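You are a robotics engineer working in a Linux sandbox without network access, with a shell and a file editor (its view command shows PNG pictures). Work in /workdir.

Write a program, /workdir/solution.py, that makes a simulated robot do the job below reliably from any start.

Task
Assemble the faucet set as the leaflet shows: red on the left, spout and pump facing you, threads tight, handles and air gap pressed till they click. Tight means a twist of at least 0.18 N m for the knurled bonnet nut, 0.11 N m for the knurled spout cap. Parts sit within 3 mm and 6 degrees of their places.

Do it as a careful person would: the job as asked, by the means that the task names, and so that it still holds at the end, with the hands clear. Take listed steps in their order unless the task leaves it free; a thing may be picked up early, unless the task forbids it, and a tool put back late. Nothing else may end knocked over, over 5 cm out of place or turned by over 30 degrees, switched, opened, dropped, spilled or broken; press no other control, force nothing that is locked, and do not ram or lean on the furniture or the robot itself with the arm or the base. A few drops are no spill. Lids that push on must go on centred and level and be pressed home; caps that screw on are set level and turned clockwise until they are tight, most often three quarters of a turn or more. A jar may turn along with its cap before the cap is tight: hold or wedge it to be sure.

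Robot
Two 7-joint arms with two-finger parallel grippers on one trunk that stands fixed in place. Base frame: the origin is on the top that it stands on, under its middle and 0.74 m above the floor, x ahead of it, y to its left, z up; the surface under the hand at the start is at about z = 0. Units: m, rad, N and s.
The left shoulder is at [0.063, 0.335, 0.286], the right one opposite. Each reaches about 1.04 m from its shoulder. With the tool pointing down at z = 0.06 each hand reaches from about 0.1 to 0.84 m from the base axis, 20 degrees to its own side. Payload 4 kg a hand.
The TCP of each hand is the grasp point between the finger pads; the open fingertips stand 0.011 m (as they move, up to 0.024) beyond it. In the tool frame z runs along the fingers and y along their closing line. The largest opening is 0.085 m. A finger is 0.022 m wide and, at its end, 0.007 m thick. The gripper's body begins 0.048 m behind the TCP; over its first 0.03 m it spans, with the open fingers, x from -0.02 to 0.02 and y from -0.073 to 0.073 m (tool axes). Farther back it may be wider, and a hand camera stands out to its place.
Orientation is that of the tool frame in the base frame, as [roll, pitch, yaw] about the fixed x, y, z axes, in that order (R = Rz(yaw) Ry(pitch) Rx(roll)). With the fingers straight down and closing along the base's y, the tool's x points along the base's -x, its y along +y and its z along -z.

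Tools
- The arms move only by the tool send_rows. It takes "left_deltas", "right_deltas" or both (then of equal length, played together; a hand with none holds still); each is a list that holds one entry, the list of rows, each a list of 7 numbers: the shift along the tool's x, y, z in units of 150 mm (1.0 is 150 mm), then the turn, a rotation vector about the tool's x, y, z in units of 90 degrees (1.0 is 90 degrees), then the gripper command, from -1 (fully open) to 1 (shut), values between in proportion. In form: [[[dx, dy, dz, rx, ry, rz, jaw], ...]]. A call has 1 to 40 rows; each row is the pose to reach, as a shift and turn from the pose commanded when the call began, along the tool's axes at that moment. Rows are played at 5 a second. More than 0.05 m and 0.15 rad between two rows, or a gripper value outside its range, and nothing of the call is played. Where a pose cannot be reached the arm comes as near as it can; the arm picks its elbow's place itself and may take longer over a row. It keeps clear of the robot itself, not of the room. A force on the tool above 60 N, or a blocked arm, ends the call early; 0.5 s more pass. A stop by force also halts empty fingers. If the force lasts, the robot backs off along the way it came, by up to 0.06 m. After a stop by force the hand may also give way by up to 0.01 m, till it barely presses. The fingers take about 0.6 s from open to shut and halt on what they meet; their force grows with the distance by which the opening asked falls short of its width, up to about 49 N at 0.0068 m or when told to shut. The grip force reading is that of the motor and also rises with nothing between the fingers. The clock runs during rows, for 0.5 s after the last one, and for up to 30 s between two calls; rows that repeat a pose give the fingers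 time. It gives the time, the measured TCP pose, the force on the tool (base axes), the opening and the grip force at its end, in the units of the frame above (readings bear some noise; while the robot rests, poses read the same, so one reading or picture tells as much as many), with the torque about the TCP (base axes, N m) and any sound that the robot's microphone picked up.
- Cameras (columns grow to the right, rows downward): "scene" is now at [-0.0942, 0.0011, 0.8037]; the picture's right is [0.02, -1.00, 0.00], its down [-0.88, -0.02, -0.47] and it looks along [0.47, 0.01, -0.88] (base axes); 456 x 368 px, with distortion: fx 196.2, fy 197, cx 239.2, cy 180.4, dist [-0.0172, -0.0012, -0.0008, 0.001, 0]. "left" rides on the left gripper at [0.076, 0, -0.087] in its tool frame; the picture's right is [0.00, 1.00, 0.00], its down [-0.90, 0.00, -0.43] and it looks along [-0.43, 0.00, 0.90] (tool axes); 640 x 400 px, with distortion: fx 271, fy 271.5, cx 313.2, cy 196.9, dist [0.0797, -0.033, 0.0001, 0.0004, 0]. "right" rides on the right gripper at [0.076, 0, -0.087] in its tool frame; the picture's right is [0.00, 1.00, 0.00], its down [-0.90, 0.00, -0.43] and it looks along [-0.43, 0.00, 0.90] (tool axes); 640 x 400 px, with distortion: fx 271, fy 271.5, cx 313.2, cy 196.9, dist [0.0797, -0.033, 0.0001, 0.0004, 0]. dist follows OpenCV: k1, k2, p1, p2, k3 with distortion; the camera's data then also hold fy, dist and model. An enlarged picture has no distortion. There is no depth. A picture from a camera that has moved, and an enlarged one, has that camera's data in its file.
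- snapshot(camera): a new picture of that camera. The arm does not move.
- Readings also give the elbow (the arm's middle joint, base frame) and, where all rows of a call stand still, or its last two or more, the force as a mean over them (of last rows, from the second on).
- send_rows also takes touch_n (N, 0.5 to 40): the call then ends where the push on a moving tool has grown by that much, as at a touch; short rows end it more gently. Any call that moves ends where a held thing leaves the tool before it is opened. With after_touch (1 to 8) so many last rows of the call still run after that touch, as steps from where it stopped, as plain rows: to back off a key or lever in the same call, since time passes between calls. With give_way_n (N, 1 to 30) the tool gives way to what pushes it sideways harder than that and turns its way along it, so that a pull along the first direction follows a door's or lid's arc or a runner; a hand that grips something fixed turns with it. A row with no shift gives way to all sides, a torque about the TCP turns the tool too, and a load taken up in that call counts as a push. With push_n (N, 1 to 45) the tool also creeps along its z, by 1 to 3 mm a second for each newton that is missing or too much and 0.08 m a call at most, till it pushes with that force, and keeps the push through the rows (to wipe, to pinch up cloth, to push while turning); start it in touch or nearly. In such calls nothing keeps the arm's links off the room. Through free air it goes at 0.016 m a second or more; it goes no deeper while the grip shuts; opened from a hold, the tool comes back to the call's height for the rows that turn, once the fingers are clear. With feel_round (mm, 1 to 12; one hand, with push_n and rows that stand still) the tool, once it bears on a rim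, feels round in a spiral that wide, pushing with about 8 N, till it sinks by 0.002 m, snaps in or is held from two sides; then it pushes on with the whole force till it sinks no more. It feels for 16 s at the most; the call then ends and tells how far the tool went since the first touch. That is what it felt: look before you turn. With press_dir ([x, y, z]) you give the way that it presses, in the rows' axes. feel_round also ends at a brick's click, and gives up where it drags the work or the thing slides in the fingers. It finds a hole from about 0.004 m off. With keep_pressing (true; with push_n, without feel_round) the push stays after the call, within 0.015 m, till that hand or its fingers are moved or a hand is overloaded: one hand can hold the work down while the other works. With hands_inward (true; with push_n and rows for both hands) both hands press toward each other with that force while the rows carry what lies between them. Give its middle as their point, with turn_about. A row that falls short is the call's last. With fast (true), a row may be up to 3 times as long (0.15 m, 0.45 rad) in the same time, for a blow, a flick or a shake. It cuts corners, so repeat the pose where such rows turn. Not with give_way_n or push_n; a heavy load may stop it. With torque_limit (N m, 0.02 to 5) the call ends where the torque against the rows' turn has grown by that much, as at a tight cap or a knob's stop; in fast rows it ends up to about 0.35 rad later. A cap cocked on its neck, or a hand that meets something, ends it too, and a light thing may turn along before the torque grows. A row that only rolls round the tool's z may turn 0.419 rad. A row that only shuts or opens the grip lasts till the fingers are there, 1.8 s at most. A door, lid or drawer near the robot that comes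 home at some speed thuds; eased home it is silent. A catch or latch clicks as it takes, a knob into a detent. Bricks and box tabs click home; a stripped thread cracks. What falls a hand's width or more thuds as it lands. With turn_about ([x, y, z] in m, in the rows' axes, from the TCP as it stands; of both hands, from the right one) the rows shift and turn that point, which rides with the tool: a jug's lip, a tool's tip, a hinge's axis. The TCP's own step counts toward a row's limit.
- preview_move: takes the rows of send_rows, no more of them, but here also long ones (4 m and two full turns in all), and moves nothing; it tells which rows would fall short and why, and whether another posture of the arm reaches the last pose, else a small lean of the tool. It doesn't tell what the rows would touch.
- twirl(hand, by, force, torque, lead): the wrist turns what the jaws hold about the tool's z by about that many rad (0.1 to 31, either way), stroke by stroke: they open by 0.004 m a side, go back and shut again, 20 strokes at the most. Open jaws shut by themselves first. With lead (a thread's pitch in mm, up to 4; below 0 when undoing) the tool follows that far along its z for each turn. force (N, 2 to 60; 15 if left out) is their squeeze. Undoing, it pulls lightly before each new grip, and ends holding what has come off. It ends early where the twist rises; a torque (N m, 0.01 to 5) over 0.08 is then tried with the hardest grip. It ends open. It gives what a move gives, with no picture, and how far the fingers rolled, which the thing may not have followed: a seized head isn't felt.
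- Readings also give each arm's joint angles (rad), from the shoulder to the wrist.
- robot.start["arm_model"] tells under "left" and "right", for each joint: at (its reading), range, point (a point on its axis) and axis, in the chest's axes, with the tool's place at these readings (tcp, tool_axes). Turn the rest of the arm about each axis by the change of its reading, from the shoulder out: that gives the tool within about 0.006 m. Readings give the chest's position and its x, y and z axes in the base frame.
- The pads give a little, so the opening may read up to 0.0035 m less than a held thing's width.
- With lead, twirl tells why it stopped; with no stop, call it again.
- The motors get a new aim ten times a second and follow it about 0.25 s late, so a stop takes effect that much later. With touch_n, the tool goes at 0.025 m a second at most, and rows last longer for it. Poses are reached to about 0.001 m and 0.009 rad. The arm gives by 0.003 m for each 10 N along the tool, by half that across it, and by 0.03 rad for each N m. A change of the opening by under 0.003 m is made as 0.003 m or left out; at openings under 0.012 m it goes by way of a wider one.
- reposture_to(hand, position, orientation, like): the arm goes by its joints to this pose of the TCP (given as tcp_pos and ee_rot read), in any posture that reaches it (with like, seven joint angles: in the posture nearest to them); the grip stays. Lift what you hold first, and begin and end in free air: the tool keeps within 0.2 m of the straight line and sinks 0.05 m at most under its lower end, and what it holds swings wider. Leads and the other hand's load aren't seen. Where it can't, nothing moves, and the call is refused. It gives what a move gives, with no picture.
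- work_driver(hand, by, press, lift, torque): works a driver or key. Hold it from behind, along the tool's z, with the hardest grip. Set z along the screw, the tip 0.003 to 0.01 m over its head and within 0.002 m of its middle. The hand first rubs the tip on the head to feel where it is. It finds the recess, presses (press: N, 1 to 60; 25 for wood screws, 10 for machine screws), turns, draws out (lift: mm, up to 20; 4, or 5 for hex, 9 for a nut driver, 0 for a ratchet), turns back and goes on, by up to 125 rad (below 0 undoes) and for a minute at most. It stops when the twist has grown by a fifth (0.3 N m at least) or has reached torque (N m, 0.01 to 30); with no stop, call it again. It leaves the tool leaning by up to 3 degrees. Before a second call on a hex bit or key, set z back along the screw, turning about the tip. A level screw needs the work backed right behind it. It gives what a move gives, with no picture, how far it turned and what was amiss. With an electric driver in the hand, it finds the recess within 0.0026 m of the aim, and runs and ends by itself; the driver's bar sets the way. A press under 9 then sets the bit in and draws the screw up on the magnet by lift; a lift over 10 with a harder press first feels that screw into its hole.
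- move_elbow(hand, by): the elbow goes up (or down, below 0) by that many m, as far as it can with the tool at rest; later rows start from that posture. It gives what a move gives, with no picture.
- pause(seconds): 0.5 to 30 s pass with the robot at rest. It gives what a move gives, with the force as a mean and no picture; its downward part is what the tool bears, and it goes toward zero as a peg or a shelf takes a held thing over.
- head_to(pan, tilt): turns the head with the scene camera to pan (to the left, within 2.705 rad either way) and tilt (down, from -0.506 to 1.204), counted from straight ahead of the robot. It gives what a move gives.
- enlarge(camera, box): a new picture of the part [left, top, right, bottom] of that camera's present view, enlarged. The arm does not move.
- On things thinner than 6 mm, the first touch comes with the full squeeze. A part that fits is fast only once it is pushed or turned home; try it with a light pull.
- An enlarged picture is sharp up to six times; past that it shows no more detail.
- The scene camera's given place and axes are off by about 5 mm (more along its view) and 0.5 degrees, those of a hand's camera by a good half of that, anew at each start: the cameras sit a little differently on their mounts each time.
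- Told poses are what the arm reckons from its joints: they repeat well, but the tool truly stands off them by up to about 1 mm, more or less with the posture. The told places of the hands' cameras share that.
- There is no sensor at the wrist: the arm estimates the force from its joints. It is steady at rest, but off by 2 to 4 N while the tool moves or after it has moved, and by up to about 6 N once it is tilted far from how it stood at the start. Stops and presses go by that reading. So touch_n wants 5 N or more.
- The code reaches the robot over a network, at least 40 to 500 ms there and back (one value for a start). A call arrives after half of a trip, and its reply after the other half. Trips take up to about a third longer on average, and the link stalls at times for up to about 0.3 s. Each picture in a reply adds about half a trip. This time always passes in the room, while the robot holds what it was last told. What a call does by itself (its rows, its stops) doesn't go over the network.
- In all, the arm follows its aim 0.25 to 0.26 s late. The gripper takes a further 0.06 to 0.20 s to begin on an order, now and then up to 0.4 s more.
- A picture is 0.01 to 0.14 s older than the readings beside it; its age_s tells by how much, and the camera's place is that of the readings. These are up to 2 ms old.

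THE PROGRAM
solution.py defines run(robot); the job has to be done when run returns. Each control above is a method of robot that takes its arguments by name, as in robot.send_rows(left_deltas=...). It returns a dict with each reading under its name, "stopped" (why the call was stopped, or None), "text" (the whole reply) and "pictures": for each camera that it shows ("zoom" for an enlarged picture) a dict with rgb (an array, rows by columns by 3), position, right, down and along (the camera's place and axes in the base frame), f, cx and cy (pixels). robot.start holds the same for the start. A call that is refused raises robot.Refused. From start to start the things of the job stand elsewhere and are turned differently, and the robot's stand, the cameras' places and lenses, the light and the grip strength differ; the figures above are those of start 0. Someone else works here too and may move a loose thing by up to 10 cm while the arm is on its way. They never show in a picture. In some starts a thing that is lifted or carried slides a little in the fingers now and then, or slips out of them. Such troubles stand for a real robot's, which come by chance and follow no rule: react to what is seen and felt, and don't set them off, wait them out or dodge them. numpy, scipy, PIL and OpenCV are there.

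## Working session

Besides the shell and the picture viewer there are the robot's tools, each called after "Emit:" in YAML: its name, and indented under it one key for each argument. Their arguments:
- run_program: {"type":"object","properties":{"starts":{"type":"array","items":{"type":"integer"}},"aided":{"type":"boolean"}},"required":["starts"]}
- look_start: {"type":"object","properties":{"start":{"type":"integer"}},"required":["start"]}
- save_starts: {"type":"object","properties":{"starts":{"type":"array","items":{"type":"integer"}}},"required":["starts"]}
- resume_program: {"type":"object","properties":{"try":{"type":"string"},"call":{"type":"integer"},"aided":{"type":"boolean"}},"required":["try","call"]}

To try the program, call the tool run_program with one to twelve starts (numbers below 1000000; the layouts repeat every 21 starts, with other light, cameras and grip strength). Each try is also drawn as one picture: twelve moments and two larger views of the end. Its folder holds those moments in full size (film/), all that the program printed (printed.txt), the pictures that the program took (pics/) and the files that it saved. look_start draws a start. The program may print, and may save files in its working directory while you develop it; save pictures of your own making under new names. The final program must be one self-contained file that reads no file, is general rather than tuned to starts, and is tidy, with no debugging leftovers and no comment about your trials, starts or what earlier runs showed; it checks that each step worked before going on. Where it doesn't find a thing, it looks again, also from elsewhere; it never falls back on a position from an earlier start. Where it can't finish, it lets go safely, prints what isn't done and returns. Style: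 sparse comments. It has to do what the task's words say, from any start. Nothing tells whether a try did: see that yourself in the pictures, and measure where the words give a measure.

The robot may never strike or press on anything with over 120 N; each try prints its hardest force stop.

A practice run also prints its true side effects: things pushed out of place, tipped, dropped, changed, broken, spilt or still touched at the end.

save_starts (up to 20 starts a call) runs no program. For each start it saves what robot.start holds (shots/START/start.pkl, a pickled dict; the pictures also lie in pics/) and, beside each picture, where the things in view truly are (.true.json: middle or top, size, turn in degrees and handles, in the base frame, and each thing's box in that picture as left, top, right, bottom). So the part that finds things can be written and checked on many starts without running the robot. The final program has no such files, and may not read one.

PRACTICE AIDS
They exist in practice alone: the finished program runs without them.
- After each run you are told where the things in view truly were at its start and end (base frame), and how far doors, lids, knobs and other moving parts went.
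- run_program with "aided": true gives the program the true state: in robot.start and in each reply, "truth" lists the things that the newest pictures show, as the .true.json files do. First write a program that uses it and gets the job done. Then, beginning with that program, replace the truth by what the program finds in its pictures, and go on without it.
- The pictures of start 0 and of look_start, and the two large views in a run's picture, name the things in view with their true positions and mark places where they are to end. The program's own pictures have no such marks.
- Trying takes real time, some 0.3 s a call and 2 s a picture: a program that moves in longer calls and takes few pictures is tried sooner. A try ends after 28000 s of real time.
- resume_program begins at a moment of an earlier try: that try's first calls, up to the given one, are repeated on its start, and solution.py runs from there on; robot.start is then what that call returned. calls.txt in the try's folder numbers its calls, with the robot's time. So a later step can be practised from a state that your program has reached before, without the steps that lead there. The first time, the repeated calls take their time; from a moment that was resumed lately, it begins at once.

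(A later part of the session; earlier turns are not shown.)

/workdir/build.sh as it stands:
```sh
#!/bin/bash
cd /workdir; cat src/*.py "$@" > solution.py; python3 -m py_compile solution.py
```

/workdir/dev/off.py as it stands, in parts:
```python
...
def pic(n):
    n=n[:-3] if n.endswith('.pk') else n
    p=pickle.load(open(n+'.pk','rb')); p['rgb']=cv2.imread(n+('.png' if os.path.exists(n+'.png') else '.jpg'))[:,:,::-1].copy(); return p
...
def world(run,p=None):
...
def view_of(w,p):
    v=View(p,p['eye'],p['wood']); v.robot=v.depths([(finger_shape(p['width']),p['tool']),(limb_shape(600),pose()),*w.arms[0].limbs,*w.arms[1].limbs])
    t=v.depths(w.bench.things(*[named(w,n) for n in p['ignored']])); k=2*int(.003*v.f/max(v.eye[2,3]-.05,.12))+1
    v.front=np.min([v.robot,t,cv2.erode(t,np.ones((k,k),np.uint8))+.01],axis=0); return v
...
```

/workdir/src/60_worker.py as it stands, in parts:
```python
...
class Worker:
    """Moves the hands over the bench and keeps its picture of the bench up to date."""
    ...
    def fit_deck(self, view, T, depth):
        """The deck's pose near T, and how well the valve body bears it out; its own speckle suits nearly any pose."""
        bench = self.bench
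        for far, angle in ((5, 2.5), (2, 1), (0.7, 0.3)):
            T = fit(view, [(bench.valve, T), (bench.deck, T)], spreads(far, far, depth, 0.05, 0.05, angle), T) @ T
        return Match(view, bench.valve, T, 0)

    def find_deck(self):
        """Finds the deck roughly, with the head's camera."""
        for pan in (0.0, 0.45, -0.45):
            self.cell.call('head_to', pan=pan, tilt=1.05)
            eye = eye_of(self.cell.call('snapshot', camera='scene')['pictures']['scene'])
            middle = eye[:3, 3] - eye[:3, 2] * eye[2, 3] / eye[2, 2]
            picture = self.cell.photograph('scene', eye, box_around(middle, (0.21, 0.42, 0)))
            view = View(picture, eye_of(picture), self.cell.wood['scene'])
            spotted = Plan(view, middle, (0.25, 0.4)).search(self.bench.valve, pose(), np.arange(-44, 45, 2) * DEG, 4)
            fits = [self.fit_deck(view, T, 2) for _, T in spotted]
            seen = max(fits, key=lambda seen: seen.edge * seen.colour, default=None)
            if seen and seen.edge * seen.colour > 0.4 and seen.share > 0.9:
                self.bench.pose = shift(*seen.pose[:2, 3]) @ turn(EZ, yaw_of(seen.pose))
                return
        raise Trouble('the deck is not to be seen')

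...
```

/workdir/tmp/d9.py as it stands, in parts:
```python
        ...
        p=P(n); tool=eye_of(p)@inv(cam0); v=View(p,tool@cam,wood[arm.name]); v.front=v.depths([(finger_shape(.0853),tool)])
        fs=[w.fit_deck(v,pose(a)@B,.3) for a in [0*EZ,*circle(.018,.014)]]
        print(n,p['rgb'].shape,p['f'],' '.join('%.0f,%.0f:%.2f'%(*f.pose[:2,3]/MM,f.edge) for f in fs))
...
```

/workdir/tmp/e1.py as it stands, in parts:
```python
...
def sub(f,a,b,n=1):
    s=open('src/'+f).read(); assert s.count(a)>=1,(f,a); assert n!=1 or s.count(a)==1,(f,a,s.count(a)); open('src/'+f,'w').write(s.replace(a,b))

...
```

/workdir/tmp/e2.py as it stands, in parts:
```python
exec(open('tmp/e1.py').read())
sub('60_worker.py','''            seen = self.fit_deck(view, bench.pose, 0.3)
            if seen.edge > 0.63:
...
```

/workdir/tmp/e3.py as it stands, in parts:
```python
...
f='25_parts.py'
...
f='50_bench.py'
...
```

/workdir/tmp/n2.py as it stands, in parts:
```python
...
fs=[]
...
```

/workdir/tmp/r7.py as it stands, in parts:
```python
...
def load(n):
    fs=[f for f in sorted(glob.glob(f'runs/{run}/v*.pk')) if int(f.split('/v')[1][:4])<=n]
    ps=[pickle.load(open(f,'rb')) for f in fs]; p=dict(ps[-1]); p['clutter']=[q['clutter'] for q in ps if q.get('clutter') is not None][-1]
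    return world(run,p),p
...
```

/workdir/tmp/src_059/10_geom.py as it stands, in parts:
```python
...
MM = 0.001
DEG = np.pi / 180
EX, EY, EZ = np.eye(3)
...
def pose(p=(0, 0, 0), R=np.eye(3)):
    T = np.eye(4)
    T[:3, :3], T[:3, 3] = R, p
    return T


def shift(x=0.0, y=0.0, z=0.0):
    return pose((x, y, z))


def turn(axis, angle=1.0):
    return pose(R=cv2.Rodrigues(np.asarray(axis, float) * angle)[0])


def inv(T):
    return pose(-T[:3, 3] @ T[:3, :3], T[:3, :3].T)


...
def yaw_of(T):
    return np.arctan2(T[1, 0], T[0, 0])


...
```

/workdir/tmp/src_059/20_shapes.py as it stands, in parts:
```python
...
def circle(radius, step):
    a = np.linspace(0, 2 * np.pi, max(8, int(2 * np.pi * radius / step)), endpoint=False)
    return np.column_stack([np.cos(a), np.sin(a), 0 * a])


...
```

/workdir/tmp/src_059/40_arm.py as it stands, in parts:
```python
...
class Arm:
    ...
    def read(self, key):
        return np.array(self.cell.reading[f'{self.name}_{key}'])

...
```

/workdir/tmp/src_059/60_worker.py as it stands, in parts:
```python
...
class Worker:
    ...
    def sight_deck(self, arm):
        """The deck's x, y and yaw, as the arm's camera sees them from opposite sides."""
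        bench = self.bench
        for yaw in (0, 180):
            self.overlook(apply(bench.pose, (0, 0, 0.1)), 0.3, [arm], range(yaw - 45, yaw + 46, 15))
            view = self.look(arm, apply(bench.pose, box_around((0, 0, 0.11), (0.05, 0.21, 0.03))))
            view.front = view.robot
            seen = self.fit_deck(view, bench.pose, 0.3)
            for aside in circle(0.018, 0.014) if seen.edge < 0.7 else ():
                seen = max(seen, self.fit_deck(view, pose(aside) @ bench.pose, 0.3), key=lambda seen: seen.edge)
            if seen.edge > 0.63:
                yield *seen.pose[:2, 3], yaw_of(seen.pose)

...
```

```bash
cd /workdir && cp tmp/src_059/60_worker.py src/60_worker.py && python3 - <<'EOF'
exec(open('tmp/e1.py').read())
sub('60_worker.py', """            seen = self.fit_deck(view, bench.pose, 0.3)
            for aside in circle(0.018, 0.014) if seen.edge < 0.7 else ():
                seen = max(seen, self.fit_deck(view, pose(aside) @ bench.pose, 0.3), key=lambda seen: seen.edge)
            if seen.edge > 0.63:
""", """            if (seen := self.refit_deck(view)).edge > 0.63:
""")
sub('60_worker.py', """    def find_deck(self):
""", """    def refit_deck(self, view):
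        \"\"\"The best fit of the deck, sought ever farther from where it is thought to be.\"\"\"
        fits = []
        for aside in sorted(itertools.product(range(-28, 29, 14), range(-48, 49, 8), [0]), key=np.linalg.norm):
            fits.append(self.fit_deck(view, self.bench.pose @ pose(np.array(aside) * MM), 0.3))
            if fits[-1].edge > 0.7:
                break
        return max(fits, key=lambda seen: seen.edge)

    def find_deck(self):
""")
EOF
cat > tmp/d10.py <<'EOF'
exec(open('dev/off.py').read())
rng=np.random.default_rng(int(sys.argv[1])); R=[]; T0=time.time()
dirs=sorted(glob.glob('runs/04[56]_start*')+glob.glob('runs/050_start*'))[int(sys.argv[1])::2]
_f=Worker.fit_deck; fs=[]
def fd(*a): fs.append(_f(*a)); return fs[-1]
Worker.fit_deck=fd
for j in (0,3,1,2):
  for d in dirs:
    if time.time()-T0>400: break
    run=d[5:]; f=sorted(glob.glob('%s/v*_sight_deck.pk'%d))[j]
    p=pic(f); w=world(run,p); b=w.bench; v=view_of(w,p); v.front=v.robot
    F=pickle.load(open(sorted(glob.glob('%s/v*_inspect.pk'%d))[0],'rb'))['deck']
    b.pose=shift(rng.uniform(-.025,.025),rng.uniform(-.035,.035))@F@turn(EZ,rng.uniform(-2,2)*DEG)
    t=time.process_time(); fs.clear(); s=w.refit_deck(v)
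    err=np.linalg.norm((s.pose-F)[:2,3])/MM; wrong=[q.edge for q in fs if np.linalg.norm((q.pose-F)[:2,3])>.006]
    R.append((s.edge,err,abs(yaw_of(inv(F)@s.pose))/DEG,max(wrong,default=0),time.process_time()-t))
    if err>4 or s.edge<.66 or R[-1][3]>.62: print(run,f[-20:],np.round(R[-1],2),len(fs),flush=True)
R=np.array(R); print(len(R),'edge min %.2f'%R[:,0].min(),'err max %.1f'%R[:,1].max(),'yaw max %.2f'%R[:,2].max(),'best wrong %.2f'%R[:,3].max(),'time %.1f'%R[:,4].mean())
EOF
(OMP_NUM_THREADS=1 timeout 520 python3 tmp/d10.py 0 > tmp/o0.txt 2>&1 & OMP_NUM_THREADS=1 timeout 520 python3 tmp/d10.py 1 > tmp/o1.txt 2>&1; wait); cat tmp/o0.txt tmp/o1.txt | tail -30
```

```text
46 edge min 0.70 err max 1.5 yaw max 0.38 best wrong 0.62 time 6.1
62 edge min 0.72 err max 2.1 yaw max 0.37 best wrong 0.61 time 4.9
```

```bash
cd /workdir; sed -n 25,92p src/60_worker.py; sed -n '/def revisits/,$p' src/60_worker.py | sed -n '12,200p'
```

```text
    def lifted(self, arm, arcs):
        """The arcs, lifted over whatever stands in their way; first those that keep low and off the robot's columns."""
        relief, options = self.bench.relief(arm.load, columns=False), []
        hand = np.vstack([hand_points(arm.width), hand_points(arm.opening)])
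        load = apply(arm.held, arm.load.shape.hull()) if arm.load else np.zeros((0, 3))
        for arc in arcs:
            lifts = [max(relief.sunk(apply(T, np.vstack([hand, load])), 0.024) + 0.02, 0) for T in arc]
            route = [shift(z=lift) @ T for lift, T in zip(ndimage.maximum_filter1d(lifts, 3), arc)]
            brushes = sum(self.bench.body.sunk(apply(T, hand), 0.024) > 0 for T in route)
            strikes = sum(self.bench.body.sunk(apply(T, load), 0.008) > 0 for T in route)
            options.append((max(*lifts, 0.15) + 0.03 * brushes + strikes, route))
        return [route for _, route in sorted(options, key=lambda option: option[0])]

    def routes(self, arm, T, q):
        """Ways to T along arcs of the joints."""
        half = (arm.joints + q) / 2
        middle = arm.links.forward(half)[0]
        vias = [arm.links.inverse(pose((0.42, y, 0.33), R), half, 1.0)[0] for y in (middle[1, 3] / 2, 0.25 * arm.side)
                for R in (middle[:3, :3], downward(yaw_of(middle))[:3, :3])]
        arcs = [[arm.links.forward(a + (b - a) * t)[0] for a, b in zip(postures, postures[1:])
                 for t in np.linspace(0, 1, int(np.abs(b - a).max() / 0.08) + 2)]
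                for postures in [(arm.joints, q)] + [(arm.joints, via, q) for via in vias if via is not None]]
        return [route + [T] for route in self.lifted(arm, [[arm.aim, *arc[1:-1], T] for arc in arcs])]

    def escapes(self, arm):
        """Short ways out of a corner, towards open space."""
        way = (0.42, 0.2 * arm.side, 0.42) - arm.aim[:3, 3]
        out = unit((arm.aim[:3, 3] - arm.links.shoulder) * [1, 1, 0])
        steps = [way * (0.45, 0.45, 0.8), 0.1 * out + 0.03 * EZ, 0.1 * EX + 0.03 * EZ, 0.1 * unit(way * [1, 1, 0]), 0.08 * EZ]
        return self.lifted(arm, [[pose(step * t) @ arm.aim for t in np.linspace(0, 1, 6)] for step in steps])

    def travel(self, arm, T, q, opening=OPEN):
        def move(*poses, step=0.045):
            arrived = arm.line(*poses, step=step)
            if self.cell.reading['stopped']:
                raise Trouble('the arm met something on its way')
            return arrived

        if self.active not in (None, arm):
            self.park(self.active)
        self.active = arm
        move(*self.lifted(arm, [[arm.aim]])[0], step=0.03)
        if not arm.load:
            arm.opening = opening
        for _ in range(4):
            route = next(filter(arm.reaches, self.routes(arm, T, q)), None)
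            if route and move(*route):
                break
            move(*next(filter(arm.reaches, self.escapes(arm)), [arm.aim]))
        else:
            if not (arm.jump(at_height(T, max(T[2, 3], 0.4)), q) and move(T)):
                self.bench.misses.append((arm, T))
                raise Trouble('the arm did not get there')
        if np.abs(arm.joints - q).max() > 0.8:
            # The hand swings about while the arm changes its posture.
            swing = [arm.links.forward(angles)[0] for angles in np.linspace(arm.joints, q, 16)]
            lift = np.subtract(self.lifted(arm, [swing])[0], swing)[:, 2, 3].max()
            if not lift or move(shift(z=lift) @ T):
                arm.jump(shift(z=lift) @ T, q)
            if lift and not move(T):
                raise Trouble('the arm did not get there')

    def park(self, arm):
        T = shift(0.2, 0.62 * arm.side, 0.42) @ downward(0.6 * arm.side)
        self.active = arm
        self.travel(arm, T, arm.links.inverse(T, arm.joints)[0])
        self.active = None


    def scans(self, parts, around):
        """Guesses from all over the bench and in under the deck, the likeliest places first."""
        bench = self.bench
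        spots = [(x, y, 0) for x in (-0.22, 0.04, 0.28) for y in (-0.45, -0.15, 0.15, 0.45)]
        spots += [(x, y, 0.01) for x in (-0.035, 0.035) for y in (-0.2, -0.08, 0.04, 0.18)]
        for spot in sorted(apply(bench.pose, spots), key=lambda spot: np.linalg.norm(spot - around) if around is not None
                           else bench.bare[cells(box_around(spot, (0.08, 0.1, 0)))].mean() + bench.under(spot)):
            with contextlib.suppress(Trouble):
                hidden = bench.under(spot)
                arm = self.peer(spot + 0.02 * circle(1, 0.5)) if hidden else self.overlook(spot, 0.44)
                view = self.look(arm, box_around(spot, np.array([1, 1, 0]) * (0.09 if hidden else 0.18)))
                yield self.guesses(view, parts, True)
                bench.note(view)

    def examine(self, part, least=0.0):
        """Tells whether one of two close looks bears the part out."""
        with contextlib.suppress(Trouble):
            return any(self.confirm(self.peer(part.points(0.008), part), part, least) for _ in range(2))
        return False

    def look_into(self, part, guesses, least):
        """Examines the best guesses one by one; tells whether the part was among them."""
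        for _ in range(6):
            self.identify(guesses, least)
            if part.pose is None or self.examine(part, 4.6 - part.searches):
                break
            part.lose(refute=True)
        return part.pose is not None

    def seek(self, part):
        """Looks for the part, however it lies; doubtful finds wait for the end of a round."""
        part.lose()
        around, parts = part.last, [p for p in self.bench.parts if p.pose is None and (p is part or p.last is None)]
        if around is not None and np.hypot(*(around - self.bench.place(part)[:3, 3])[:2]) < 0.12 and self.sight_perched(part):
            return
        for search in [self.revisits] * (around is not None) + [self.scans]:
            found = []
            for guesses in search(parts, around):
                found += guesses
                if self.look_into(part, found, 0.62):
                    return
            if self.look_into(part, found, 0.3):
                return
        part.last, part.refuted, part.searches = around, (), part.searches + 1
        raise Trouble(f'the {part.name} is nowhere to be seen')

    def tumbles(self, view, part, spread):
        """Fits of the part in each way that it can lie, where the view shows its middle."""
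        eye, middle, level = view.eye[:3, 3], part.middle, self.bench.level(part)
        if part.order == 1:
            yield match(view, part.shape, [(part.settled(part.pose @ turn(EZ, np.pi), level), spread)])
        for rest in part.rests:
            T = shift(z=level) @ part.resting(rest)
            over = eye + (middle - eye) * (eye - apply(T, part.shape.hull().mean(0)))[2] / (eye - middle)[2]
            yaws = part.yaws(T)
            for yaw in yaws[::len(yaws) // 14 + 1]:
                yield match(view, part.shape, [(shift(*over[:2]) @ turn(EZ, yaw) @ T, spread)])

    def confirm(self, arm, part, least=0.0):
        """Looks closely at the part where it was last seen; tells whether it is there, with at least that weight."""
        bench, close = self.bench, spreads(3, 3, 0.3, 0.3, 0.3, 3)
        view = self.look(arm, box_around(part.points(0.01), 0.02 if part.handled else 0.008), part)
        flat = part.settled(part.pose, bench.level(part))
        trials = [(flat, close)] * int(near(flat, part.pose, 0.008, 10 * DEG))
        trials += [(part.pose, close), (part.pose, spreads(4, 4, 2, 5, 5, 5))]
        seen = match(view, part.shape, trials + [(part.pose, spreads(8, 8, 5, 12, 12, 12))] * part.handled)
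        if part.order == 2 and seen.edge < 0.75:
            # A long plate also fits fairly well when it is off along its length.
            slid = [part.settled(seen.pose, bench.level(part)) @ shift(x * MM) for x in range(-105, 106, 15)]
            seen = match(view, part.shape, [(seen.pose, close)] + [(T, spreads(5, 5, 0.3, 0.3, 0.3, 3)) for T in slid])
        # A fallen part may lie in another way, or lean on something.
        for spread, margin in [(spreads(4, 4, 0.3, 0.3, 0.3, 10), 0.2), (spreads(6, 6, 4, 12, 12, 12), 1)] * part.handled:
            other = max(self.tumbles(view, part, spread), key=lambda seen: seen.weight)
            other = match(view, part.shape, [(other.pose, close)])
            seen = other if other.weight > seen.weight + margin and other.plausible() else seen
            if seen.edge > 0.7:
                break
        for twin in [p for p in bench.parts if p.plain and part.plain and p is not part and not p.fitted]:
            other = match(view, twin.shape, [(at_height(seen.pose, 0), spreads(5, 5, 0.5, 0.3, 0.3, 3))])
            if other.plausible(max(seen.edge + 0.1, 0.6)):
                bench.locate(twin, other.pose)
                return False
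        if there := seen.plausible(0.5) and seen.weight > max(least, 4.2 if part.plain else 2.5) * np.sqrt(seen.share):
            bench.locate(part, seen.pose)
            flat = part.settled(part.pose, level := bench.level(part))
            if part.points()[:, 2].min() < level - 0.001 and near(flat, part.pose, 0.004, 4 * DEG):
                bench.locate(part, flat)
        return there

    def spot(self, arm, part):
        """Looks at the part and its surroundings, and for it if it has gone; tells whether it is in view."""
        if self.confirm(arm, part):
            self.bench.note(self.look(arm, box_around(part.points(0.02), (0.11, 0.11, 0)), part))
            return True
        if not (part.handled and self.examine(part)):
            part.lose(refute=True)
            self.seek(part)
        return False

    def sight_perched(self, part):
        """Looks for the part hanging askew on what it goes onto; tells whether it is there."""
        place, entry = self.bench.place(part), part.entry * MM
        box = box_around(apply(place, part.shape.hull(0.01)) + EZ * entry / 2, 0.04)
        view = self.look(self.overlook(place[:3, 3], 0.24 + 1.3 * entry), box, part)
        leans = [pose()] + [turn(axis, lean * DEG) for axis in circle(1, 0.7) for lean in (18, 36, 54)]
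        yaws = range(0, 360 // part.order if part.order else 1, 30)
        starts = [place @ shift(z=rise * entry) @ lean @ turn(EZ, yaw * DEG)
                  for lean, rise, yaw in itertools.product(leans, (0.4, 0.9), yaws)]
        for spread in (7, 7, 7, 7, 3):
            fits = [match(view, part.shape, [(T, spreads(*[spread] * 6))]) for T in starts]
            best, *others = sorted(fits, key=lambda seen: -seen.weight)[:8]
            starts = [seen.pose for seen in (best, *others)]
        if there := best.plausible(0.75) and best.weight > 6 and best.share > 0.7 and not part.refutals(best.pose):
            self.bench.locate(part, best.pose)
        return there

    def sight_leaning(self, part):
        """The part's pose if it stands in its socket and the two lean in their hole, else None."""
        place, socket = self.bench.place(part), part.socket
        mouth = at_height(place, LEVELS[1])[:3, 3]
        both = part.shape.joined(socket.shape, (socket.place[1] - part.place[1]) * MM)
        view = self.look(self.overlook(mouth, 0.27), box_around(mouth + EZ * 0.035, (0.07, 0.07, 0.035)), part, socket)
        leans = [pose()] + [about(mouth, turn(axis, 28 * DEG)) @ shift(z=0.015) for axis in circle(1, 0.7)]
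        starts = [lean @ place @ turn(EZ, yaw * DEG) for lean in leans for yaw in range(0, 360, 30)]
        seen = max((match(view, both, [(T, spreads(5, 5, 5, 8, 8, 10))]) for T in starts), key=lambda seen: seen.weight)
        seen = match(view, part.shape, [(seen.pose, spreads(2, 2, 2, 3, 3, 3))]) if seen.weight > 4 else seen
        return seen.pose if seen.plausible(0.55) and seen.weight > 4 else None

    def sight_load(self, arm):
        """Measures how the part sits in the fingers."""
        def look(T):
            points = apply(inv(tool) @ T, part.shape.hull(0.008))
            return self.look(arm, apply(tool, box_around(points[np.abs(points[:, 0]) < 0.08], 0.008)), part)

        def fills_grip(T):
            x, y, z = apply(inv(tool) @ T, part.shape.hull(0.0015)).T
            gripped = y[(np.abs(x) < 0.011) & (z < tip_reach(arm.width) - 0.002)]
            return len(gripped) and abs(np.ptp(gripped) - arm.width) < 0.004

        part, tool, fresh = arm.load, arm.pose, arm.shown is None
        frame, spread = tool @ shift(z=0.008), spreads(1.5, 0.5, 2, 0.5, 3, 0.5)
        before = arm.held if fresh else arm.shown
        start = tool @ before
        trials = [(start, spreads(1.5, 0.7, 1.5, 0.4, 1, 0.7) if fresh else spread / 30), (start, spread)]
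        trials += [(frame @ turn(EY, tilt * DEG) @ inv(frame) @ start, 2.5 * spread) for tilt in (0, 15, -15, 35, -35)]
        slid = [shift(z=-down * MM) @ start for down in (10, 18, 26)]
        slid += [tool @ shift(way * far * MM) @ before for far in range(14, 100, 14) for way in (1, -1)]
        trials += [(T, 2.5 * spread) for T in slid if fills_grip(T)]
        seen = match(look(tool @ arm.held), part.shape, trials, frame, 0.08)
        if seen.share < 0.15:
            return
        changed = fresh or seen.trial > 0
        if seen.trial > 1:
            seen = match(look(seen.pose), part.shape, [(seen.pose, spread)], frame)
            changed = seen.weight > 3
        if seen.edge < 0.4 or seen.colour < 0.1:
            raise Trouble('it cannot be made out in the fingers')
        if changed:
            # The camera judges distance poorly, so a change along its line of sight counts for less.
            arm.shown, grasp = inv(tool) @ seen.pose, EZ * 0.008
            ray, moved = unit(grasp - arm.camera[:3, 3]), (apply(arm.shown @ inv(before), grasp) - grasp) / MM
            doubt = np.diag([1.5, 0.3, 0.5] if fresh else [2, 1, 2]) + np.outer(*[np.cross(ray, np.cross(moved, ray))] * 2)
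            noise = 0.04 * np.eye(3) + (3 if fresh else 1) * np.outer(ray, ray)
            unheeded = noise @ np.linalg.solve(doubt + noise, moved)
            unheeded = unit(unheeded) * min(np.linalg.norm(unheeded), 3) * MM
            arm.held = pose((arm.held - before)[:3, 3] - unheeded) @ arm.shown
        part.pose = tool @ arm.held

    def sight_place(self, arm, part, error=pose(), doubt=1.5):
        """By how much the part's place, as the camera sees it from here, is off its reckoned pose."""
        bench = self.bench
        centre = bench.place(part)[:3, 3] + EZ * part.entry * MM / 2
        view = self.look(arm, box_around(centre, (0.035, 0.035, 0.015 + part.entry * MM / 2)))
        firm = [p for p in bench.parts if p.fitted and p is not part and p.order not in (1, 2)]
        view.front = np.minimum(view.robot, view.depths([(p.shape, p.pose) for p in bench.parts
                                                         if p not in firm and p.pose is not None]))
        things = [(bench.valve, bench.pose), (bench.deck, bench.pose)] + [(p.shape, p.pose) for p in firm]
        found = fit(view, [(shape, error @ T) for shape, T in things],
                    spreads(doubt, doubt, 0.2, 0.02, 0.02, 0.1), pose(centre)) @ error
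        return found if agreement(view, [(shape, found @ T) for shape, T in things]) > 0.4 else error
```

```bash
cd /workdir && sed -e 's/fs=\[w.fit_deck(v,pose(a)@B,.3) for a in \[0\*EZ,\*circle(.018,.014)\]\]/b.pose=B; fs=[w.refit_deck(v)]/' tmp/d9.py > tmp/d11.py && OMP_NUM_THREADS=1 python3 tmp/d11.py 059_start257; awk 'length>126 {print FILENAME": "FNR}' src/*.py; (OMP_NUM_THREADS=1 timeout 300 python3 dev/mock.py 1 'pump collar' > tmp/mock_out.txt 2>&1; tail -3 tmp/mock_out.txt | cut -c1-200; grep -c Traceback tmp/mock/log.txt; grep "^deck" tmp/mock/log.txt); ./build.sh; cp -r src tmp/src_060; cp solution.py tmp/solution_060.py; diff solution.py tmp/solution_059.py
```

```text
left score 0.97 [ 2.58 -0.75 -5.3 ] [ 0.04 -0.08 -0.14]
24 (397, 640, 3) 343.0 363,-100:0.72
29 (397, 640, 3) 340.9 365,-98:0.79
right score 0.94 [-1.36 -0.35  2.7 ] [-0.02  0.08  0.05]
58 (397, 640, 3) 343.0 365,-100:0.81
63 (397, 640, 3) 344.0 363,-98:0.80
0
deck left [365.3   0.3] -0.41 0.00
deck left [364.8   0.3] 0.44 0.00
deck right [365.3   0.3] -0.41 0.00
deck right [364.9   0.3] -0.42 0.00
1613,1621d1612
<     def refit_deck(self, view):
<         """The best fit of the deck, sought ever farther from where it is thought to be."""
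<         fits = []
<         for aside in sorted(itertools.product(range(-28, 29, 14), range(-48, 49, 8), [0]), key=np.linalg.norm):
<             fits.append(self.fit_deck(view, self.bench.pose @ pose(np.array(aside) * MM), 0.3))
<             if fits[-1].edge > 0.7:
<                 break
<         return max(fits, key=lambda seen: seen.edge)
< 
1664c1655,1658
<             if (seen := self.refit_deck(view)).edge > 0.63:
---
>             seen = self.fit_deck(view, bench.pose, 0.3)
>             for aside in circle(0.018, 0.014) if seen.edge < 0.7 else ():
>                 seen = max(seen, self.fit_deck(view, pose(aside) @ bench.pose, 0.3), key=lambda seen: seen.edge)
>             if seen.edge > 0.63:
```

```bash
cd /workdir && cmp solution.py tmp/solution_060.py && cat src/*.py | cmp - solution.py && echo "plain build in place"; tail -4 solution.py; find runs -maxdepth 1 -name '060*' | head -3
```

```text
plain build in place


def run(robot):
    Fitter(robot).work()
```

Emit:
run_program:
  starts: [257,263,264,265,266,267,268,269,270,271,272,273]

```text
start 257: the program ran to its end; ended at 1581 s after 733 calls; force stops 0; side effects: none; picture: runs/060_start257/film.png
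truly, at the start (base frame, m): hot cartridge middle [0.237, 0.459, 0.032], turned -44.0 degrees; cold cartridge middle [0.182, -0.407, 0.032], turned -2.0 degrees; deck plate middle [0.206, -0.125, 0.01], turned -68.0 degrees; swivel spout middle [0.436, -0.485, 0.056], turned -90.0 degrees; soap pump collar middle [0.242, 0.393, 0.018], turned 33.0 degrees; soap pump middle [0.502, 0.11, 0.009], turned -91.0 degrees; knurled bonnet nut middle [0.147, 0.25, 0.009], turned 42.0 degrees; hot faucet handle middle [0.407, 0.179, 0.034], turned -102.0 degrees; knurled bonnet nut middle [0.494, -0.08, 0.009], turned -52.0 degrees; cold faucet handle middle [0.49, -0.312, 0.034], turned 7.0 degrees; knurled spout cap middle [0.47, -0.578, 0.012], turned 96.0 degrees; air gap cap middle [0.247, 0.097, 0.009], turned 167.0 degrees; air gap cover middle [0.264, -0.296, 0.023], turned -173.0 degrees; leaflet middle [0.647, -0.11, 0.133], turned -91.0 degrees
truly, at the end (base frame, m): hot cartridge middle [0.365, 0.0, 0.126], turned -134.0 degrees; deck plate middle [0.366, -0.099, 0.094], turned -90.0 degrees; swivel spout middle [0.283, -0.099, 0.151], turned -90.0 degrees; soap pump collar middle [0.366, 0.077, 0.084], turned -67.0 degrees; soap pump middle [0.336, 0.078, 0.082], turned -91.0 degrees; hot faucet handle middle [0.365, 0.0, 0.139], turned -90.0 degrees; knurled bonnet nut middle [0.365, 0.0, 0.12], turned 123.0 degrees; cold faucet handle middle [0.365, -0.2, 0.139], turned 90.0 degrees; knurled spout cap middle [0.365, -0.1, 0.181], turned -63.0 degrees; air gap cap middle [0.365, -0.278, 0.115], turned -58.0 degrees; air gap cover middle [0.365, -0.278, 0.111], turned -128.0 degrees
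pump collar: it does not go on

start 263: the program ran to its end; ended at 1445 s after 634 calls; force stops 0; side effects: none; picture: runs/060_start263/film.png
truly, at the start (base frame, m): hot cartridge middle [0.351, 0.457, 0.032], turned 14.0 degrees; cold cartridge middle [0.489, -0.12, 0.032], turned -169.0 degrees; deck plate middle [0.198, -0.033, 0.01], turned -84.0 degrees; swivel spout middle [0.436, -0.385, 0.056], turned -90.0 degrees; soap pump collar middle [0.218, 0.271, 0.018], turned -103.0 degrees; soap pump middle [0.51, 0.357, 0.009], turned 13.0 degrees; knurled bonnet nut middle [0.634, 0.283, 0.009], turned -31.0 degrees; hot faucet handle middle [0.502, 0.114, 0.034], turned 67.0 degrees; cold faucet handle middle [0.41, -0.306, 0.034], turned -2.0 degrees; knurled spout cap middle [0.614, -0.346, 0.012], turned 68.0 degrees; air gap cap middle [0.148, 0.169, 0.009], turned 36.0 degrees; air gap cover middle [0.326, -0.492, 0.023], turned -62.0 degrees
truly, at the end (base frame, m): hot cartridge middle [0.365, 0.1, 0.126], turned -121.0 degrees; cold cartridge middle [0.365, -0.1, 0.126], turned 56.0 degrees; deck plate middle [0.366, 0.001, 0.094], turned -91.0 degrees; swivel spout middle [0.282, 0.001, 0.151], turned -91.0 degrees; soap pump collar middle [0.366, 0.178, 0.084], turned -2.0 degrees; soap pump middle [0.336, 0.178, 0.082], turned -90.0 degrees; knurled bonnet nut middle [0.365, -0.1, 0.12], turned -97.0 degrees; hot faucet handle middle [0.365, 0.1, 0.139], turned 179.0 degrees; cold faucet handle middle [0.365, -0.1, 0.139], turned 0.0 degrees; knurled spout cap middle [0.365, 0.0, 0.181], turned 69.0 degrees; air gap cover middle [0.365, -0.178, 0.111], turned 59.0 degrees
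cold bonnet nut: it slipped out of the fingers

start 264: the program ran to its end; ended at 1308 s after 610 calls; force stops 0; side effects: none; picture: runs/060_start264/film.png
truly, at the start (base frame, m): hot cartridge middle [0.482, 0.438, 0.032], turned -28.0 degrees; cold cartridge middle [0.635, -0.212, 0.032], turned 138.0 degrees; deck plate middle [0.203, 0.156, 0.01], turned 114.0 degrees; swivel spout middle [0.436, -0.385, 0.056], turned -90.0 degrees; soap pump collar middle [0.564, 0.464, 0.018], turned 52.0 degrees; soap pump middle [0.47, 0.385, 0.058], turned -90.0 degrees; knurled bonnet nut middle [0.225, 0.47, 0.009], turned 67.0 degrees; hot faucet handle middle [0.462, 0.249, 0.034], turned 34.0 degrees; knurled bonnet nut middle [0.165, -0.234, 0.009], turned 135.0 degrees; cold faucet handle middle [0.449, -0.271, 0.034], turned 40.0 degrees; knurled spout cap middle [0.391, -0.555, 0.012], turned -173.0 degrees; air gap cap middle [0.631, 0.364, 0.009], turned 38.0 degrees; air gap cover middle [0.207, -0.401, 0.023], turned 167.0 degrees; leaflet middle [0.662, 0.072, 0.133], turned -94.0 degrees
truly, at the end (base frame, m): hot cartridge middle [0.365, 0.101, 0.126], turned -58.0 degrees; cold cartridge middle [0.366, -0.1, 0.126], turned -132.0 degrees; deck plate middle [0.366, 0.001, 0.094], turned 90.0 degrees; swivel spout middle [0.283, 0.001, 0.151], turned -91.0 degrees; soap pump collar middle [0.365, 0.179, 0.084], turned -113.0 degrees; soap pump middle [0.335, 0.18, 0.082], turned -91.0 degrees; knurled bonnet nut middle [0.365, 0.1, 0.12], turned 108.0 degrees; hot faucet handle middle [0.365, 0.101, 0.139], turned 90.0 degrees; cold faucet handle middle [0.366, -0.1, 0.139], turned -179.0 degrees; knurled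 spout cap middle [0.365, 0.0, 0.181], turned -21.0 degrees; air gap cap middle [0.365, -0.178, 0.115], turned 157.0 degrees; air gap cover middle [0.365, -0.178, 0.111], turned 167.0 degrees

start 265: the program ran to its end; ended at 1496 s after 642 calls; force stops 0; side effects: none; picture: runs/060_start265/film.png
truly, at the start (base frame, m): hot cartridge middle [0.434, 0.319, 0.032], turned -176.0 degrees; cold cartridge middle [0.505, -0.034, 0.032], turned 70.0 degrees; deck plate middle [0.217, 0.087, 0.01], turned -100.0 degrees; swivel spout middle [0.436, -0.385, 0.056], turned -90.0 degrees; soap pump collar middle [0.187, 0.341, 0.018], turned -111.0 degrees; soap pump middle [0.486, 0.417, 0.009], turned -154.0 degrees; knurled bonnet nut middle [0.334, 0.554, 0.009], turned -149.0 degrees; hot faucet handle middle [0.492, 0.224, 0.034], turned -96.0 degrees; knurled bonnet nut middle [0.647, -0.402, 0.009], turned -26.0 degrees; cold faucet handle middle [0.482, -0.178, 0.034], turned -87.0 degrees; knurled spout cap middle [0.414, -0.519, 0.012], turned 179.0 degrees; air gap cap middle [0.476, 0.09, 0.009], turned -85.0 degrees; air gap cover middle [0.157, -0.251, 0.023], turned -2.0 degrees
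truly, at the end (base frame, m): hot cartridge middle [0.365, 0.1, 0.126], turned 123.0 degrees; cold cartridge middle [0.365, -0.1, 0.126], turned -33.0 degrees; deck plate middle [0.366, 0.001, 0.094], turned 90.0 degrees; swivel spout middle [0.283, 0.0, 0.151], turned -90.0 degrees; soap pump collar middle [0.365, 0.177, 0.084], turned -47.0 degrees; soap pump middle [0.334, 0.177, 0.082], turned -90.0 degrees; knurled bonnet nut middle [0.365, 0.1, 0.12], turned -131.0 degrees; hot faucet handle middle [0.365, 0.1, 0.139], turned 90.0 degrees; knurled bonnet nut middle [0.365, -0.1, 0.12], turned -28.0 degrees; cold faucet handle middle [0.365, -0.1, 0.139], turned 180.0 degrees; knurled spout cap middle [0.365, 0.0, 0.181], turned -101.0 degrees; air gap cap middle [0.365, -0.178, 0.115], turned -10.0 degrees; air gap cover middle [0.365, -0.178, 0.111], turned -137.0 degrees

start 266: the program ran to its end; ended at 1453 s after 619 calls; force stops 0; side effects: none; picture: runs/060_start266/film.png
truly, at the start (base frame, m): cold cartridge middle [0.328, -0.341, 0.032], turned 170.0 degrees; deck plate middle [0.121, 0.107, 0.01], turned -98.0 degrees; swivel spout middle [0.386, -0.185, 0.056], turned -90.0 degrees; soap pump collar middle [0.497, 0.613, 0.018], turned -54.0 degrees; soap pump middle [0.463, 0.516, 0.009], turned 92.0 degrees; knurled bonnet nut middle [0.285, 0.679, 0.009], turned 72.0 degrees; hot faucet handle middle [0.43, 0.411, 0.034], turned 127.0 degrees; knurled bonnet nut middle [0.24, -0.356, 0.009], turned 135.0 degrees; cold faucet handle middle [0.43, -0.058, 0.034], turned -26.0 degrees; knurled spout cap middle [0.153, -0.103, 0.012], turned 145.0 degrees; air gap cap middle [0.152, 0.339, 0.009], turned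 -169.0 degrees; air gap cover middle [0.613, -0.047, 0.023], turned 3.0 degrees; leaflet middle [0.603, 0.22, 0.133], turned -92.0 degrees
truly, at the end (base frame, m): deck plate middle [0.315, 0.201, 0.094], turned -90.0 degrees; swivel spout middle [0.233, 0.2, 0.151], turned -90.0 degrees; soap pump collar middle [0.315, 0.377, 0.084], turned 4.0 degrees; soap pump middle [0.284, 0.377, 0.082], turned -90.0 degrees; knurled bonnet nut middle [0.315, 0.3, 0.12], turned 145.0 degrees; hot faucet handle middle [0.315, 0.3, 0.139], turned 180.0 degrees; cold faucet handle middle [0.314, 0.1, 0.139], turned 91.0 degrees; knurled spout cap middle [0.315, 0.2, 0.181], turned 177.0 degrees; air gap cover middle [0.315, 0.022, 0.111], turned -177.0 degrees

start 267: the program ran to its end; ended at 1486 s after 725 calls; force stops 0; side effects: none; picture: runs/060_start267/film.png
truly, at the start (base frame, m): hot cartridge middle [0.468, -0.199, 0.032], turned -37.0 degrees; cold cartridge middle [0.173, -0.307, 0.032], turned -95.0 degrees; deck plate middle [0.13, -0.168, 0.01], turned 37.0 degrees; swivel spout middle [0.436, -0.585, 0.056], turned -90.0 degrees; soap pump collar middle [0.338, 0.322, 0.018], turned -134.0 degrees; soap pump middle [0.483, 0.241, 0.009], turned 91.0 degrees; knurled bonnet nut middle [0.452, 0.143, 0.009], turned -120.0 degrees; hot faucet handle middle [0.439, 0.061, 0.034], turned -99.0 degrees; knurled bonnet nut middle [0.355, -0.686, 0.009], turned 50.0 degrees; cold faucet handle middle [0.478, -0.461, 0.034], turned -94.0 degrees; knurled spout cap middle [0.626, -0.477, 0.012], turned 4.0 degrees; air gap cap middle [0.195, 0.041, 0.009], turned 109.0 degrees; air gap cover middle [0.38, -0.49, 0.023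], turned -30.0 degrees
truly, at the end (base frame, m): hot cartridge middle [0.365, -0.1, 0.126], turned 75.0 degrees; deck plate middle [0.366, -0.199, 0.094], turned 90.0 degrees; swivel spout middle [0.283, -0.199, 0.151], turned -91.0 degrees; soap pump collar middle [0.365, -0.023, 0.084], turned -84.0 degrees; soap pump middle [0.334, -0.023, 0.082], turned -89.0 degrees; knurled bonnet nut middle [0.365, -0.1, 0.12], turned -71.0 degrees; hot faucet handle middle [0.365, -0.1, 0.139], turned 90.0 degrees; cold faucet handle middle [0.365, -0.3, 0.139], turned 0.0 degrees; knurled spout cap middle [0.365, -0.2, 0.181], turned 120.0 degrees; air gap cap middle [0.365, -0.378, 0.115], turned -12.0 degrees; air gap cover middle [0.365, -0.378, 0.111], turned -150.0 degrees
hot cartridge: it slipped out of the fingers

start 268: the program ran to its end; ended at 1387 s after 661 calls; force stops 0; side effects: none; picture: runs/060_start268/film.png
truly, at the start (base frame, m): hot cartridge middle [0.319, 0.462, 0.032], turned -55.0 degrees; cold cartridge middle [0.102, -0.191, 0.032], turned -18.0 degrees; deck plate middle [0.209, 0.066, 0.01], turned -102.0 degrees; swivel spout middle [0.436, -0.285, 0.056], turned -90.0 degrees; soap pump collar middle [0.251, 0.491, 0.018], turned 86.0 degrees; soap pump middle [0.494, 0.456, 0.009], turned -54.0 degrees; knurled bonnet nut middle [0.219, 0.361, 0.009], turned -70.0 degrees; hot faucet handle middle [0.464, 0.259, 0.034], turned 13.0 degrees; knurled bonnet nut middle [0.256, -0.425, 0.009], turned -142.0 degrees; cold faucet handle middle [0.461, -0.144, 0.034], turned 10.0 degrees; knurled spout cap middle [0.376, -0.175, 0.012], turned -101.0 degrees; air gap cap middle [0.326, 0.574, 0.009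], turned 69.0 degrees; air gap cover middle [0.242, -0.35, 0.023], turned 7.0 degrees; leaflet middle [0.662, 0.059, 0.133], turned -79.0 degrees
truly, at the end (base frame, m): hot cartridge middle [0.366, 0.2, 0.126], turned -99.0 degrees; deck plate middle [0.366, 0.099, 0.094], turned -90.0 degrees; swivel spout middle [0.283, 0.1, 0.151], turned -90.0 degrees; soap pump collar middle [0.364, 0.278, 0.084], turned 113.0 degrees; soap pump middle [0.333, 0.278, 0.082], turned -90.0 degrees; hot faucet handle middle [0.366, 0.2, 0.139], turned -90.0 degrees; cold faucet handle middle [0.365, 0.0, 0.139], turned 90.0 degrees; knurled spout cap middle [0.365, 0.1, 0.181], turned -96.0 degrees; air gap cap middle [0.365, -0.078, 0.115], turned 114.0 degrees; air gap cover middle [0.365, -0.078, 0.111], turned 82.0 degrees

start 269: the program ran to its end; ended at 1632 s after 595 calls; force stops 0; side effects: none; picture: runs/060_start269/film.png
truly, at the start (base frame, m): hot cartridge middle [0.509, 0.3, 0.032], turned -9.0 degrees; cold cartridge middle [0.409, -0.257, 0.032], turned -13.0 degrees; deck plate middle [0.166, -0.143, 0.01], turned -136.0 degrees; swivel spout middle [0.386, -0.435, 0.056], turned -90.0 degrees; soap pump collar middle [0.137, 0.053, 0.018], turned -102.0 degrees; soap pump middle [0.463, 0.361, 0.009], turned 108.0 degrees; knurled bonnet nut middle [0.403, -0.014, 0.009], turned 47.0 degrees; hot faucet handle middle [0.523, 0.197, 0.034], turned -111.0 degrees; knurled bonnet nut middle [0.46, -0.167, 0.009], turned -8.0 degrees; cold faucet handle middle [0.423, -0.337, 0.034], turned -115.0 degrees; air gap cap middle [0.343, 0.213, 0.009], turned -14.0 degrees; air gap cover middle [0.317, -0.553, 0.023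], turned 134.0 degrees; leaflet middle [0.622, -0.111, 0.133], turned -98.0 degrees; cabinet screw box middle [0.47, -0.61, 0.038], turned -6.0 degrees; silicone tube middle [0.67, -0.63, 0.145], turned -90.0 degrees
truly, at the end (base frame, m): hot cartridge middle [0.315, 0.05, 0.126], turned -8.0 degrees; cold cartridge middle [0.316, -0.15, 0.126], turned 18.0 degrees; deck plate middle [0.314, -0.05, 0.094], turned 90.0 degrees; swivel spout middle [0.233, -0.049, 0.151], turned -91.0 degrees; soap pump collar middle [0.314, 0.128, 0.084], turned -54.0 degrees; soap pump middle [0.283, 0.128, 0.082], turned -89.0 degrees; knurled bonnet nut middle [0.315, -0.15, 0.12], turned 78.0 degrees; hot faucet handle middle [0.315, 0.05, 0.139], turned -90.0 degrees; knurled bonnet nut middle [0.315, 0.05, 0.12], turned -61.0 degrees; cold faucet handle middle [0.316, -0.15, 0.139], turned -90.0 degrees; knurled spout cap middle [0.315, -0.05, 0.181], turned 78.0 degrees; air gap cap middle [0.315, -0.228, 0.115], turned -164.0 degrees; air gap cover middle [0.315, -0.228, 0.111], turned -105.0 degrees

start 270: the program ran to its end; ended at 1562 s after 597 calls; force stops 0; side effects: none; picture: runs/060_start270/film.png
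truly, at the start (base frame, m): cold cartridge middle [0.203, -0.134, 0.032], turned 135.0 degrees; deck plate middle [0.111, 0.028, 0.01], turned 80.0 degrees; swivel spout middle [0.386, -0.185, 0.056], turned -90.0 degrees; soap pump collar middle [0.53, 0.497, 0.018], turned 177.0 degrees; soap pump middle [0.444, 0.67, 0.009], turned -6.0 degrees; hot faucet handle middle [0.381, 0.482, 0.034], turned -51.0 degrees; knurled bonnet nut middle [0.591, -0.167, 0.009], turned -92.0 degrees; cold faucet handle middle [0.467, -0.096, 0.034], turned -61.0 degrees; knurled spout cap middle [0.374, -0.251, 0.012], turned -177.0 degrees; air gap cap middle [0.558, 0.561, 0.009], turned 152.0 degrees; air gap cover middle [0.203, -0.038, 0.023], turned 171.0 degrees; leaflet middle [0.558, 0.188, 0.133], turned -105.0 degrees; pocket screw box middle [0.45, 0.76, 0.038], turned 5.0 degrees
truly, at the end (base frame, m): deck plate middle [0.316, 0.201, 0.094], turned 90.0 degrees; swivel spout middle [0.233, 0.199, 0.151], turned -89.0 degrees; soap pump collar middle [0.314, 0.377, 0.084], turned -154.0 degrees; soap pump middle [0.284, 0.377, 0.082], turned -90.0 degrees; hot faucet handle middle [0.316, 0.3, 0.139], turned 90.0 degrees; cold faucet handle middle [0.315, 0.1, 0.139], turned -90.0 degrees; knurled spout cap middle [0.315, 0.2, 0.181], turned 116.0 degrees; air gap cap middle [0.315, 0.022, 0.115], turned 62.0 degrees; air gap cover middle [0.315, 0.022, 0.111], turned 81.0 degrees

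start 271: the program ran to its end; ended at 1622 s after 724 calls; force stops 0; side effects: none; picture: runs/060_start271/film.png
truly, at the start (base frame, m): hot cartridge middle [0.244, 0.072, 0.032], turned -154.0 degrees; cold cartridge middle [0.464, -0.107, 0.032], turned -31.0 degrees; deck plate middle [0.147, -0.092, 0.01], turned 61.0 degrees; swivel spout middle [0.436, -0.485, 0.056], turned -90.0 degrees; soap pump collar middle [0.471, -0.039, 0.018], turned 139.0 degrees; soap pump middle [0.509, 0.355, 0.009], turned 173.0 degrees; knurled bonnet nut middle [0.562, 0.336, 0.009], turned 122.0 degrees; hot faucet handle middle [0.49, 0.148, 0.034], turned -120.0 degrees; cold faucet handle middle [0.426, -0.415, 0.034], turned -77.0 degrees; knurled spout cap middle [0.38, -0.668, 0.012], turned 49.0 degrees; air gap cap middle [0.284, 0.298, 0.009], turned -145.0 degrees; air gap cover middle [0.186, -0.332, 0.023], turned -17.0 degrees; leaflet middle [0.672, -0.131, 0.133], turned -82.0 degrees; cabinet screw box middle [0.52, -0.66, 0.038], turned -6.0 degrees
truly, at the end (base frame, m): cold cartridge middle [0.365, -0.2, 0.126], turned -1.0 degrees; deck plate middle [0.366, -0.1, 0.094], turned -89.0 degrees; swivel spout middle [0.283, -0.099, 0.151], turned -91.0 degrees; soap pump collar middle [0.366, 0.078, 0.084], turned 54.0 degrees; soap pump middle [0.335, 0.079, 0.082], turned -91.0 degrees; knurled bonnet nut middle [0.365, 0.0, 0.12], turned 21.0 degrees; hot faucet handle middle [0.365, 0.0, 0.139], turned 0.0 degrees; cold faucet handle middle [0.365, -0.2, 0.139], turned 1.0 degrees; knurled spout cap middle [0.365, -0.1, 0.181], turned 62.0 degrees; air gap cap middle [0.365, -0.278, 0.115], turned -44.0 degrees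; air gap cover middle [0.365, -0.278, 0.111], turned 27.0 degrees
cold bonnet nut: the fingers did not get it
soap pump: it slipped out of the fingers

start 272: the program ran to its end; ended at 1463 s after 628 calls; force stops 0; side effects: none; picture: runs/060_start272/film.png
truly, at the start (base frame, m): hot cartridge middle [0.502, 0.518, 0.032], turned 159.0 degrees; cold cartridge middle [0.244, -0.309, 0.032], turned 177.0 degrees; deck plate middle [0.2, -0.055, 0.01], turned 92.0 degrees; swivel spout middle [0.436, -0.335, 0.056], turned -90.0 degrees; soap pump collar middle [0.195, 0.539, 0.018], turned 157.0 degrees; soap pump middle [0.48, 0.445, 0.009], turned -113.0 degrees; knurled bonnet nut middle [0.65, 0.393, 0.009], turned -57.0 degrees; hot faucet handle middle [0.471, 0.285, 0.034], turned 129.0 degrees; knurled bonnet nut middle [0.355, -0.467, 0.009], turned 180.0 degrees; cold faucet handle middle [0.619, -0.199, 0.034], turned -103.0 degrees; knurled spout cap middle [0.22, -0.247, 0.012], turned 137.0 degrees; air gap cap middle [0.279, 0.42, 0.009], turned 92.0 degrees; air gap cover middle [0.476, -0.235, 0.023], turned -129.0 degrees; leaflet middle [0.67, 0.125, 0.133], turned -95.0 degrees
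truly, at the end (base frame, m): hot cartridge middle [0.364, 0.15, 0.126], turned -52.0 degrees; cold cartridge middle [0.365, -0.05, 0.126], turned 71.0 degrees; deck plate middle [0.365, 0.049, 0.094], turned 90.0 degrees; swivel spout middle [0.283, 0.05, 0.151], turned -90.0 degrees; soap pump collar middle [0.364, 0.228, 0.084], turned -176.0 degrees; soap pump middle [0.334, 0.228, 0.082], turned -90.0 degrees; hot faucet handle middle [0.364, 0.15, 0.139], turned 180.0 degrees; cold faucet handle middle [0.365, -0.05, 0.139], turned 0.0 degrees; knurled spout cap middle [0.365, 0.05, 0.181], turned 9.0 degrees; air gap cap middle [0.365, -0.128, 0.115], turned -43.0 degrees; air gap cover middle [0.365, -0.128, 0.111], turned -70.0 degrees

start 273: the program ran to its end; ended at 1603 s after 694 calls; force stops 0; side effects: none; picture: runs/060_start273/film.png
truly, at the start (base frame, m): hot cartridge middle [0.541, 0.514, 0.032], turned 137.0 degrees; cold cartridge middle [0.184, -0.298, 0.032], turned -27.0 degrees; deck plate middle [0.13, -0.099, 0.01], turned -82.0 degrees; swivel spout middle [0.436, -0.335, 0.056], turned -90.0 degrees; soap pump collar middle [0.145, 0.205, 0.018], turned -131.0 degrees; soap pump middle [0.494, 0.234, 0.009], turned -170.0 degrees; knurled bonnet nut middle [0.257, 0.38, 0.009], turned -17.0 degrees; hot faucet handle middle [0.461, 0.232, 0.034], turned 53.0 degrees; knurled bonnet nut middle [0.477, -0.119, 0.009], turned -177.0 degrees; cold faucet handle middle [0.602, -0.223, 0.034], turned -175.0 degrees; knurled spout cap middle [0.629, -0.384, 0.012], turned 103.0 degrees; air gap cap middle [0.209, 0.309, 0.009], turned -9.0 degrees; air gap cover middle [0.336, -0.498, 0.023], turned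 6.0 degrees; leaflet middle [0.65, 0.102, 0.133], turned -84.0 degrees
truly, at the end (base frame, m): hot cartridge middle [0.365, 0.15, 0.126], turned -88.0 degrees; cold cartridge middle [0.366, -0.05, 0.126], turned 153.0 degrees; deck plate middle [0.366, 0.049, 0.094], turned -90.0 degrees; swivel spout middle [0.283, 0.051, 0.151], turned -90.0 degrees; soap pump collar middle [0.366, 0.228, 0.084], turned 14.0 degrees; soap pump middle [0.336, 0.23, 0.082], turned -92.0 degrees; knurled bonnet nut middle [0.365, -0.05, 0.12], turned 144.0 degrees; hot faucet handle middle [0.365, 0.15, 0.139], turned 0.0 degrees; knurled bonnet nut middle [0.365, 0.15, 0.12], turned 5.0 degrees; cold faucet handle middle [0.366, -0.05, 0.139], turned -180.0 degrees; knurled spout cap middle [0.365, 0.05, 0.181], turned 88.0 degrees; air gap cap middle [0.365, -0.128, 0.115], turned 170.0 degrees; air gap cover middle [0.365, -0.128, 0.111], turned 125.0 degrees
```

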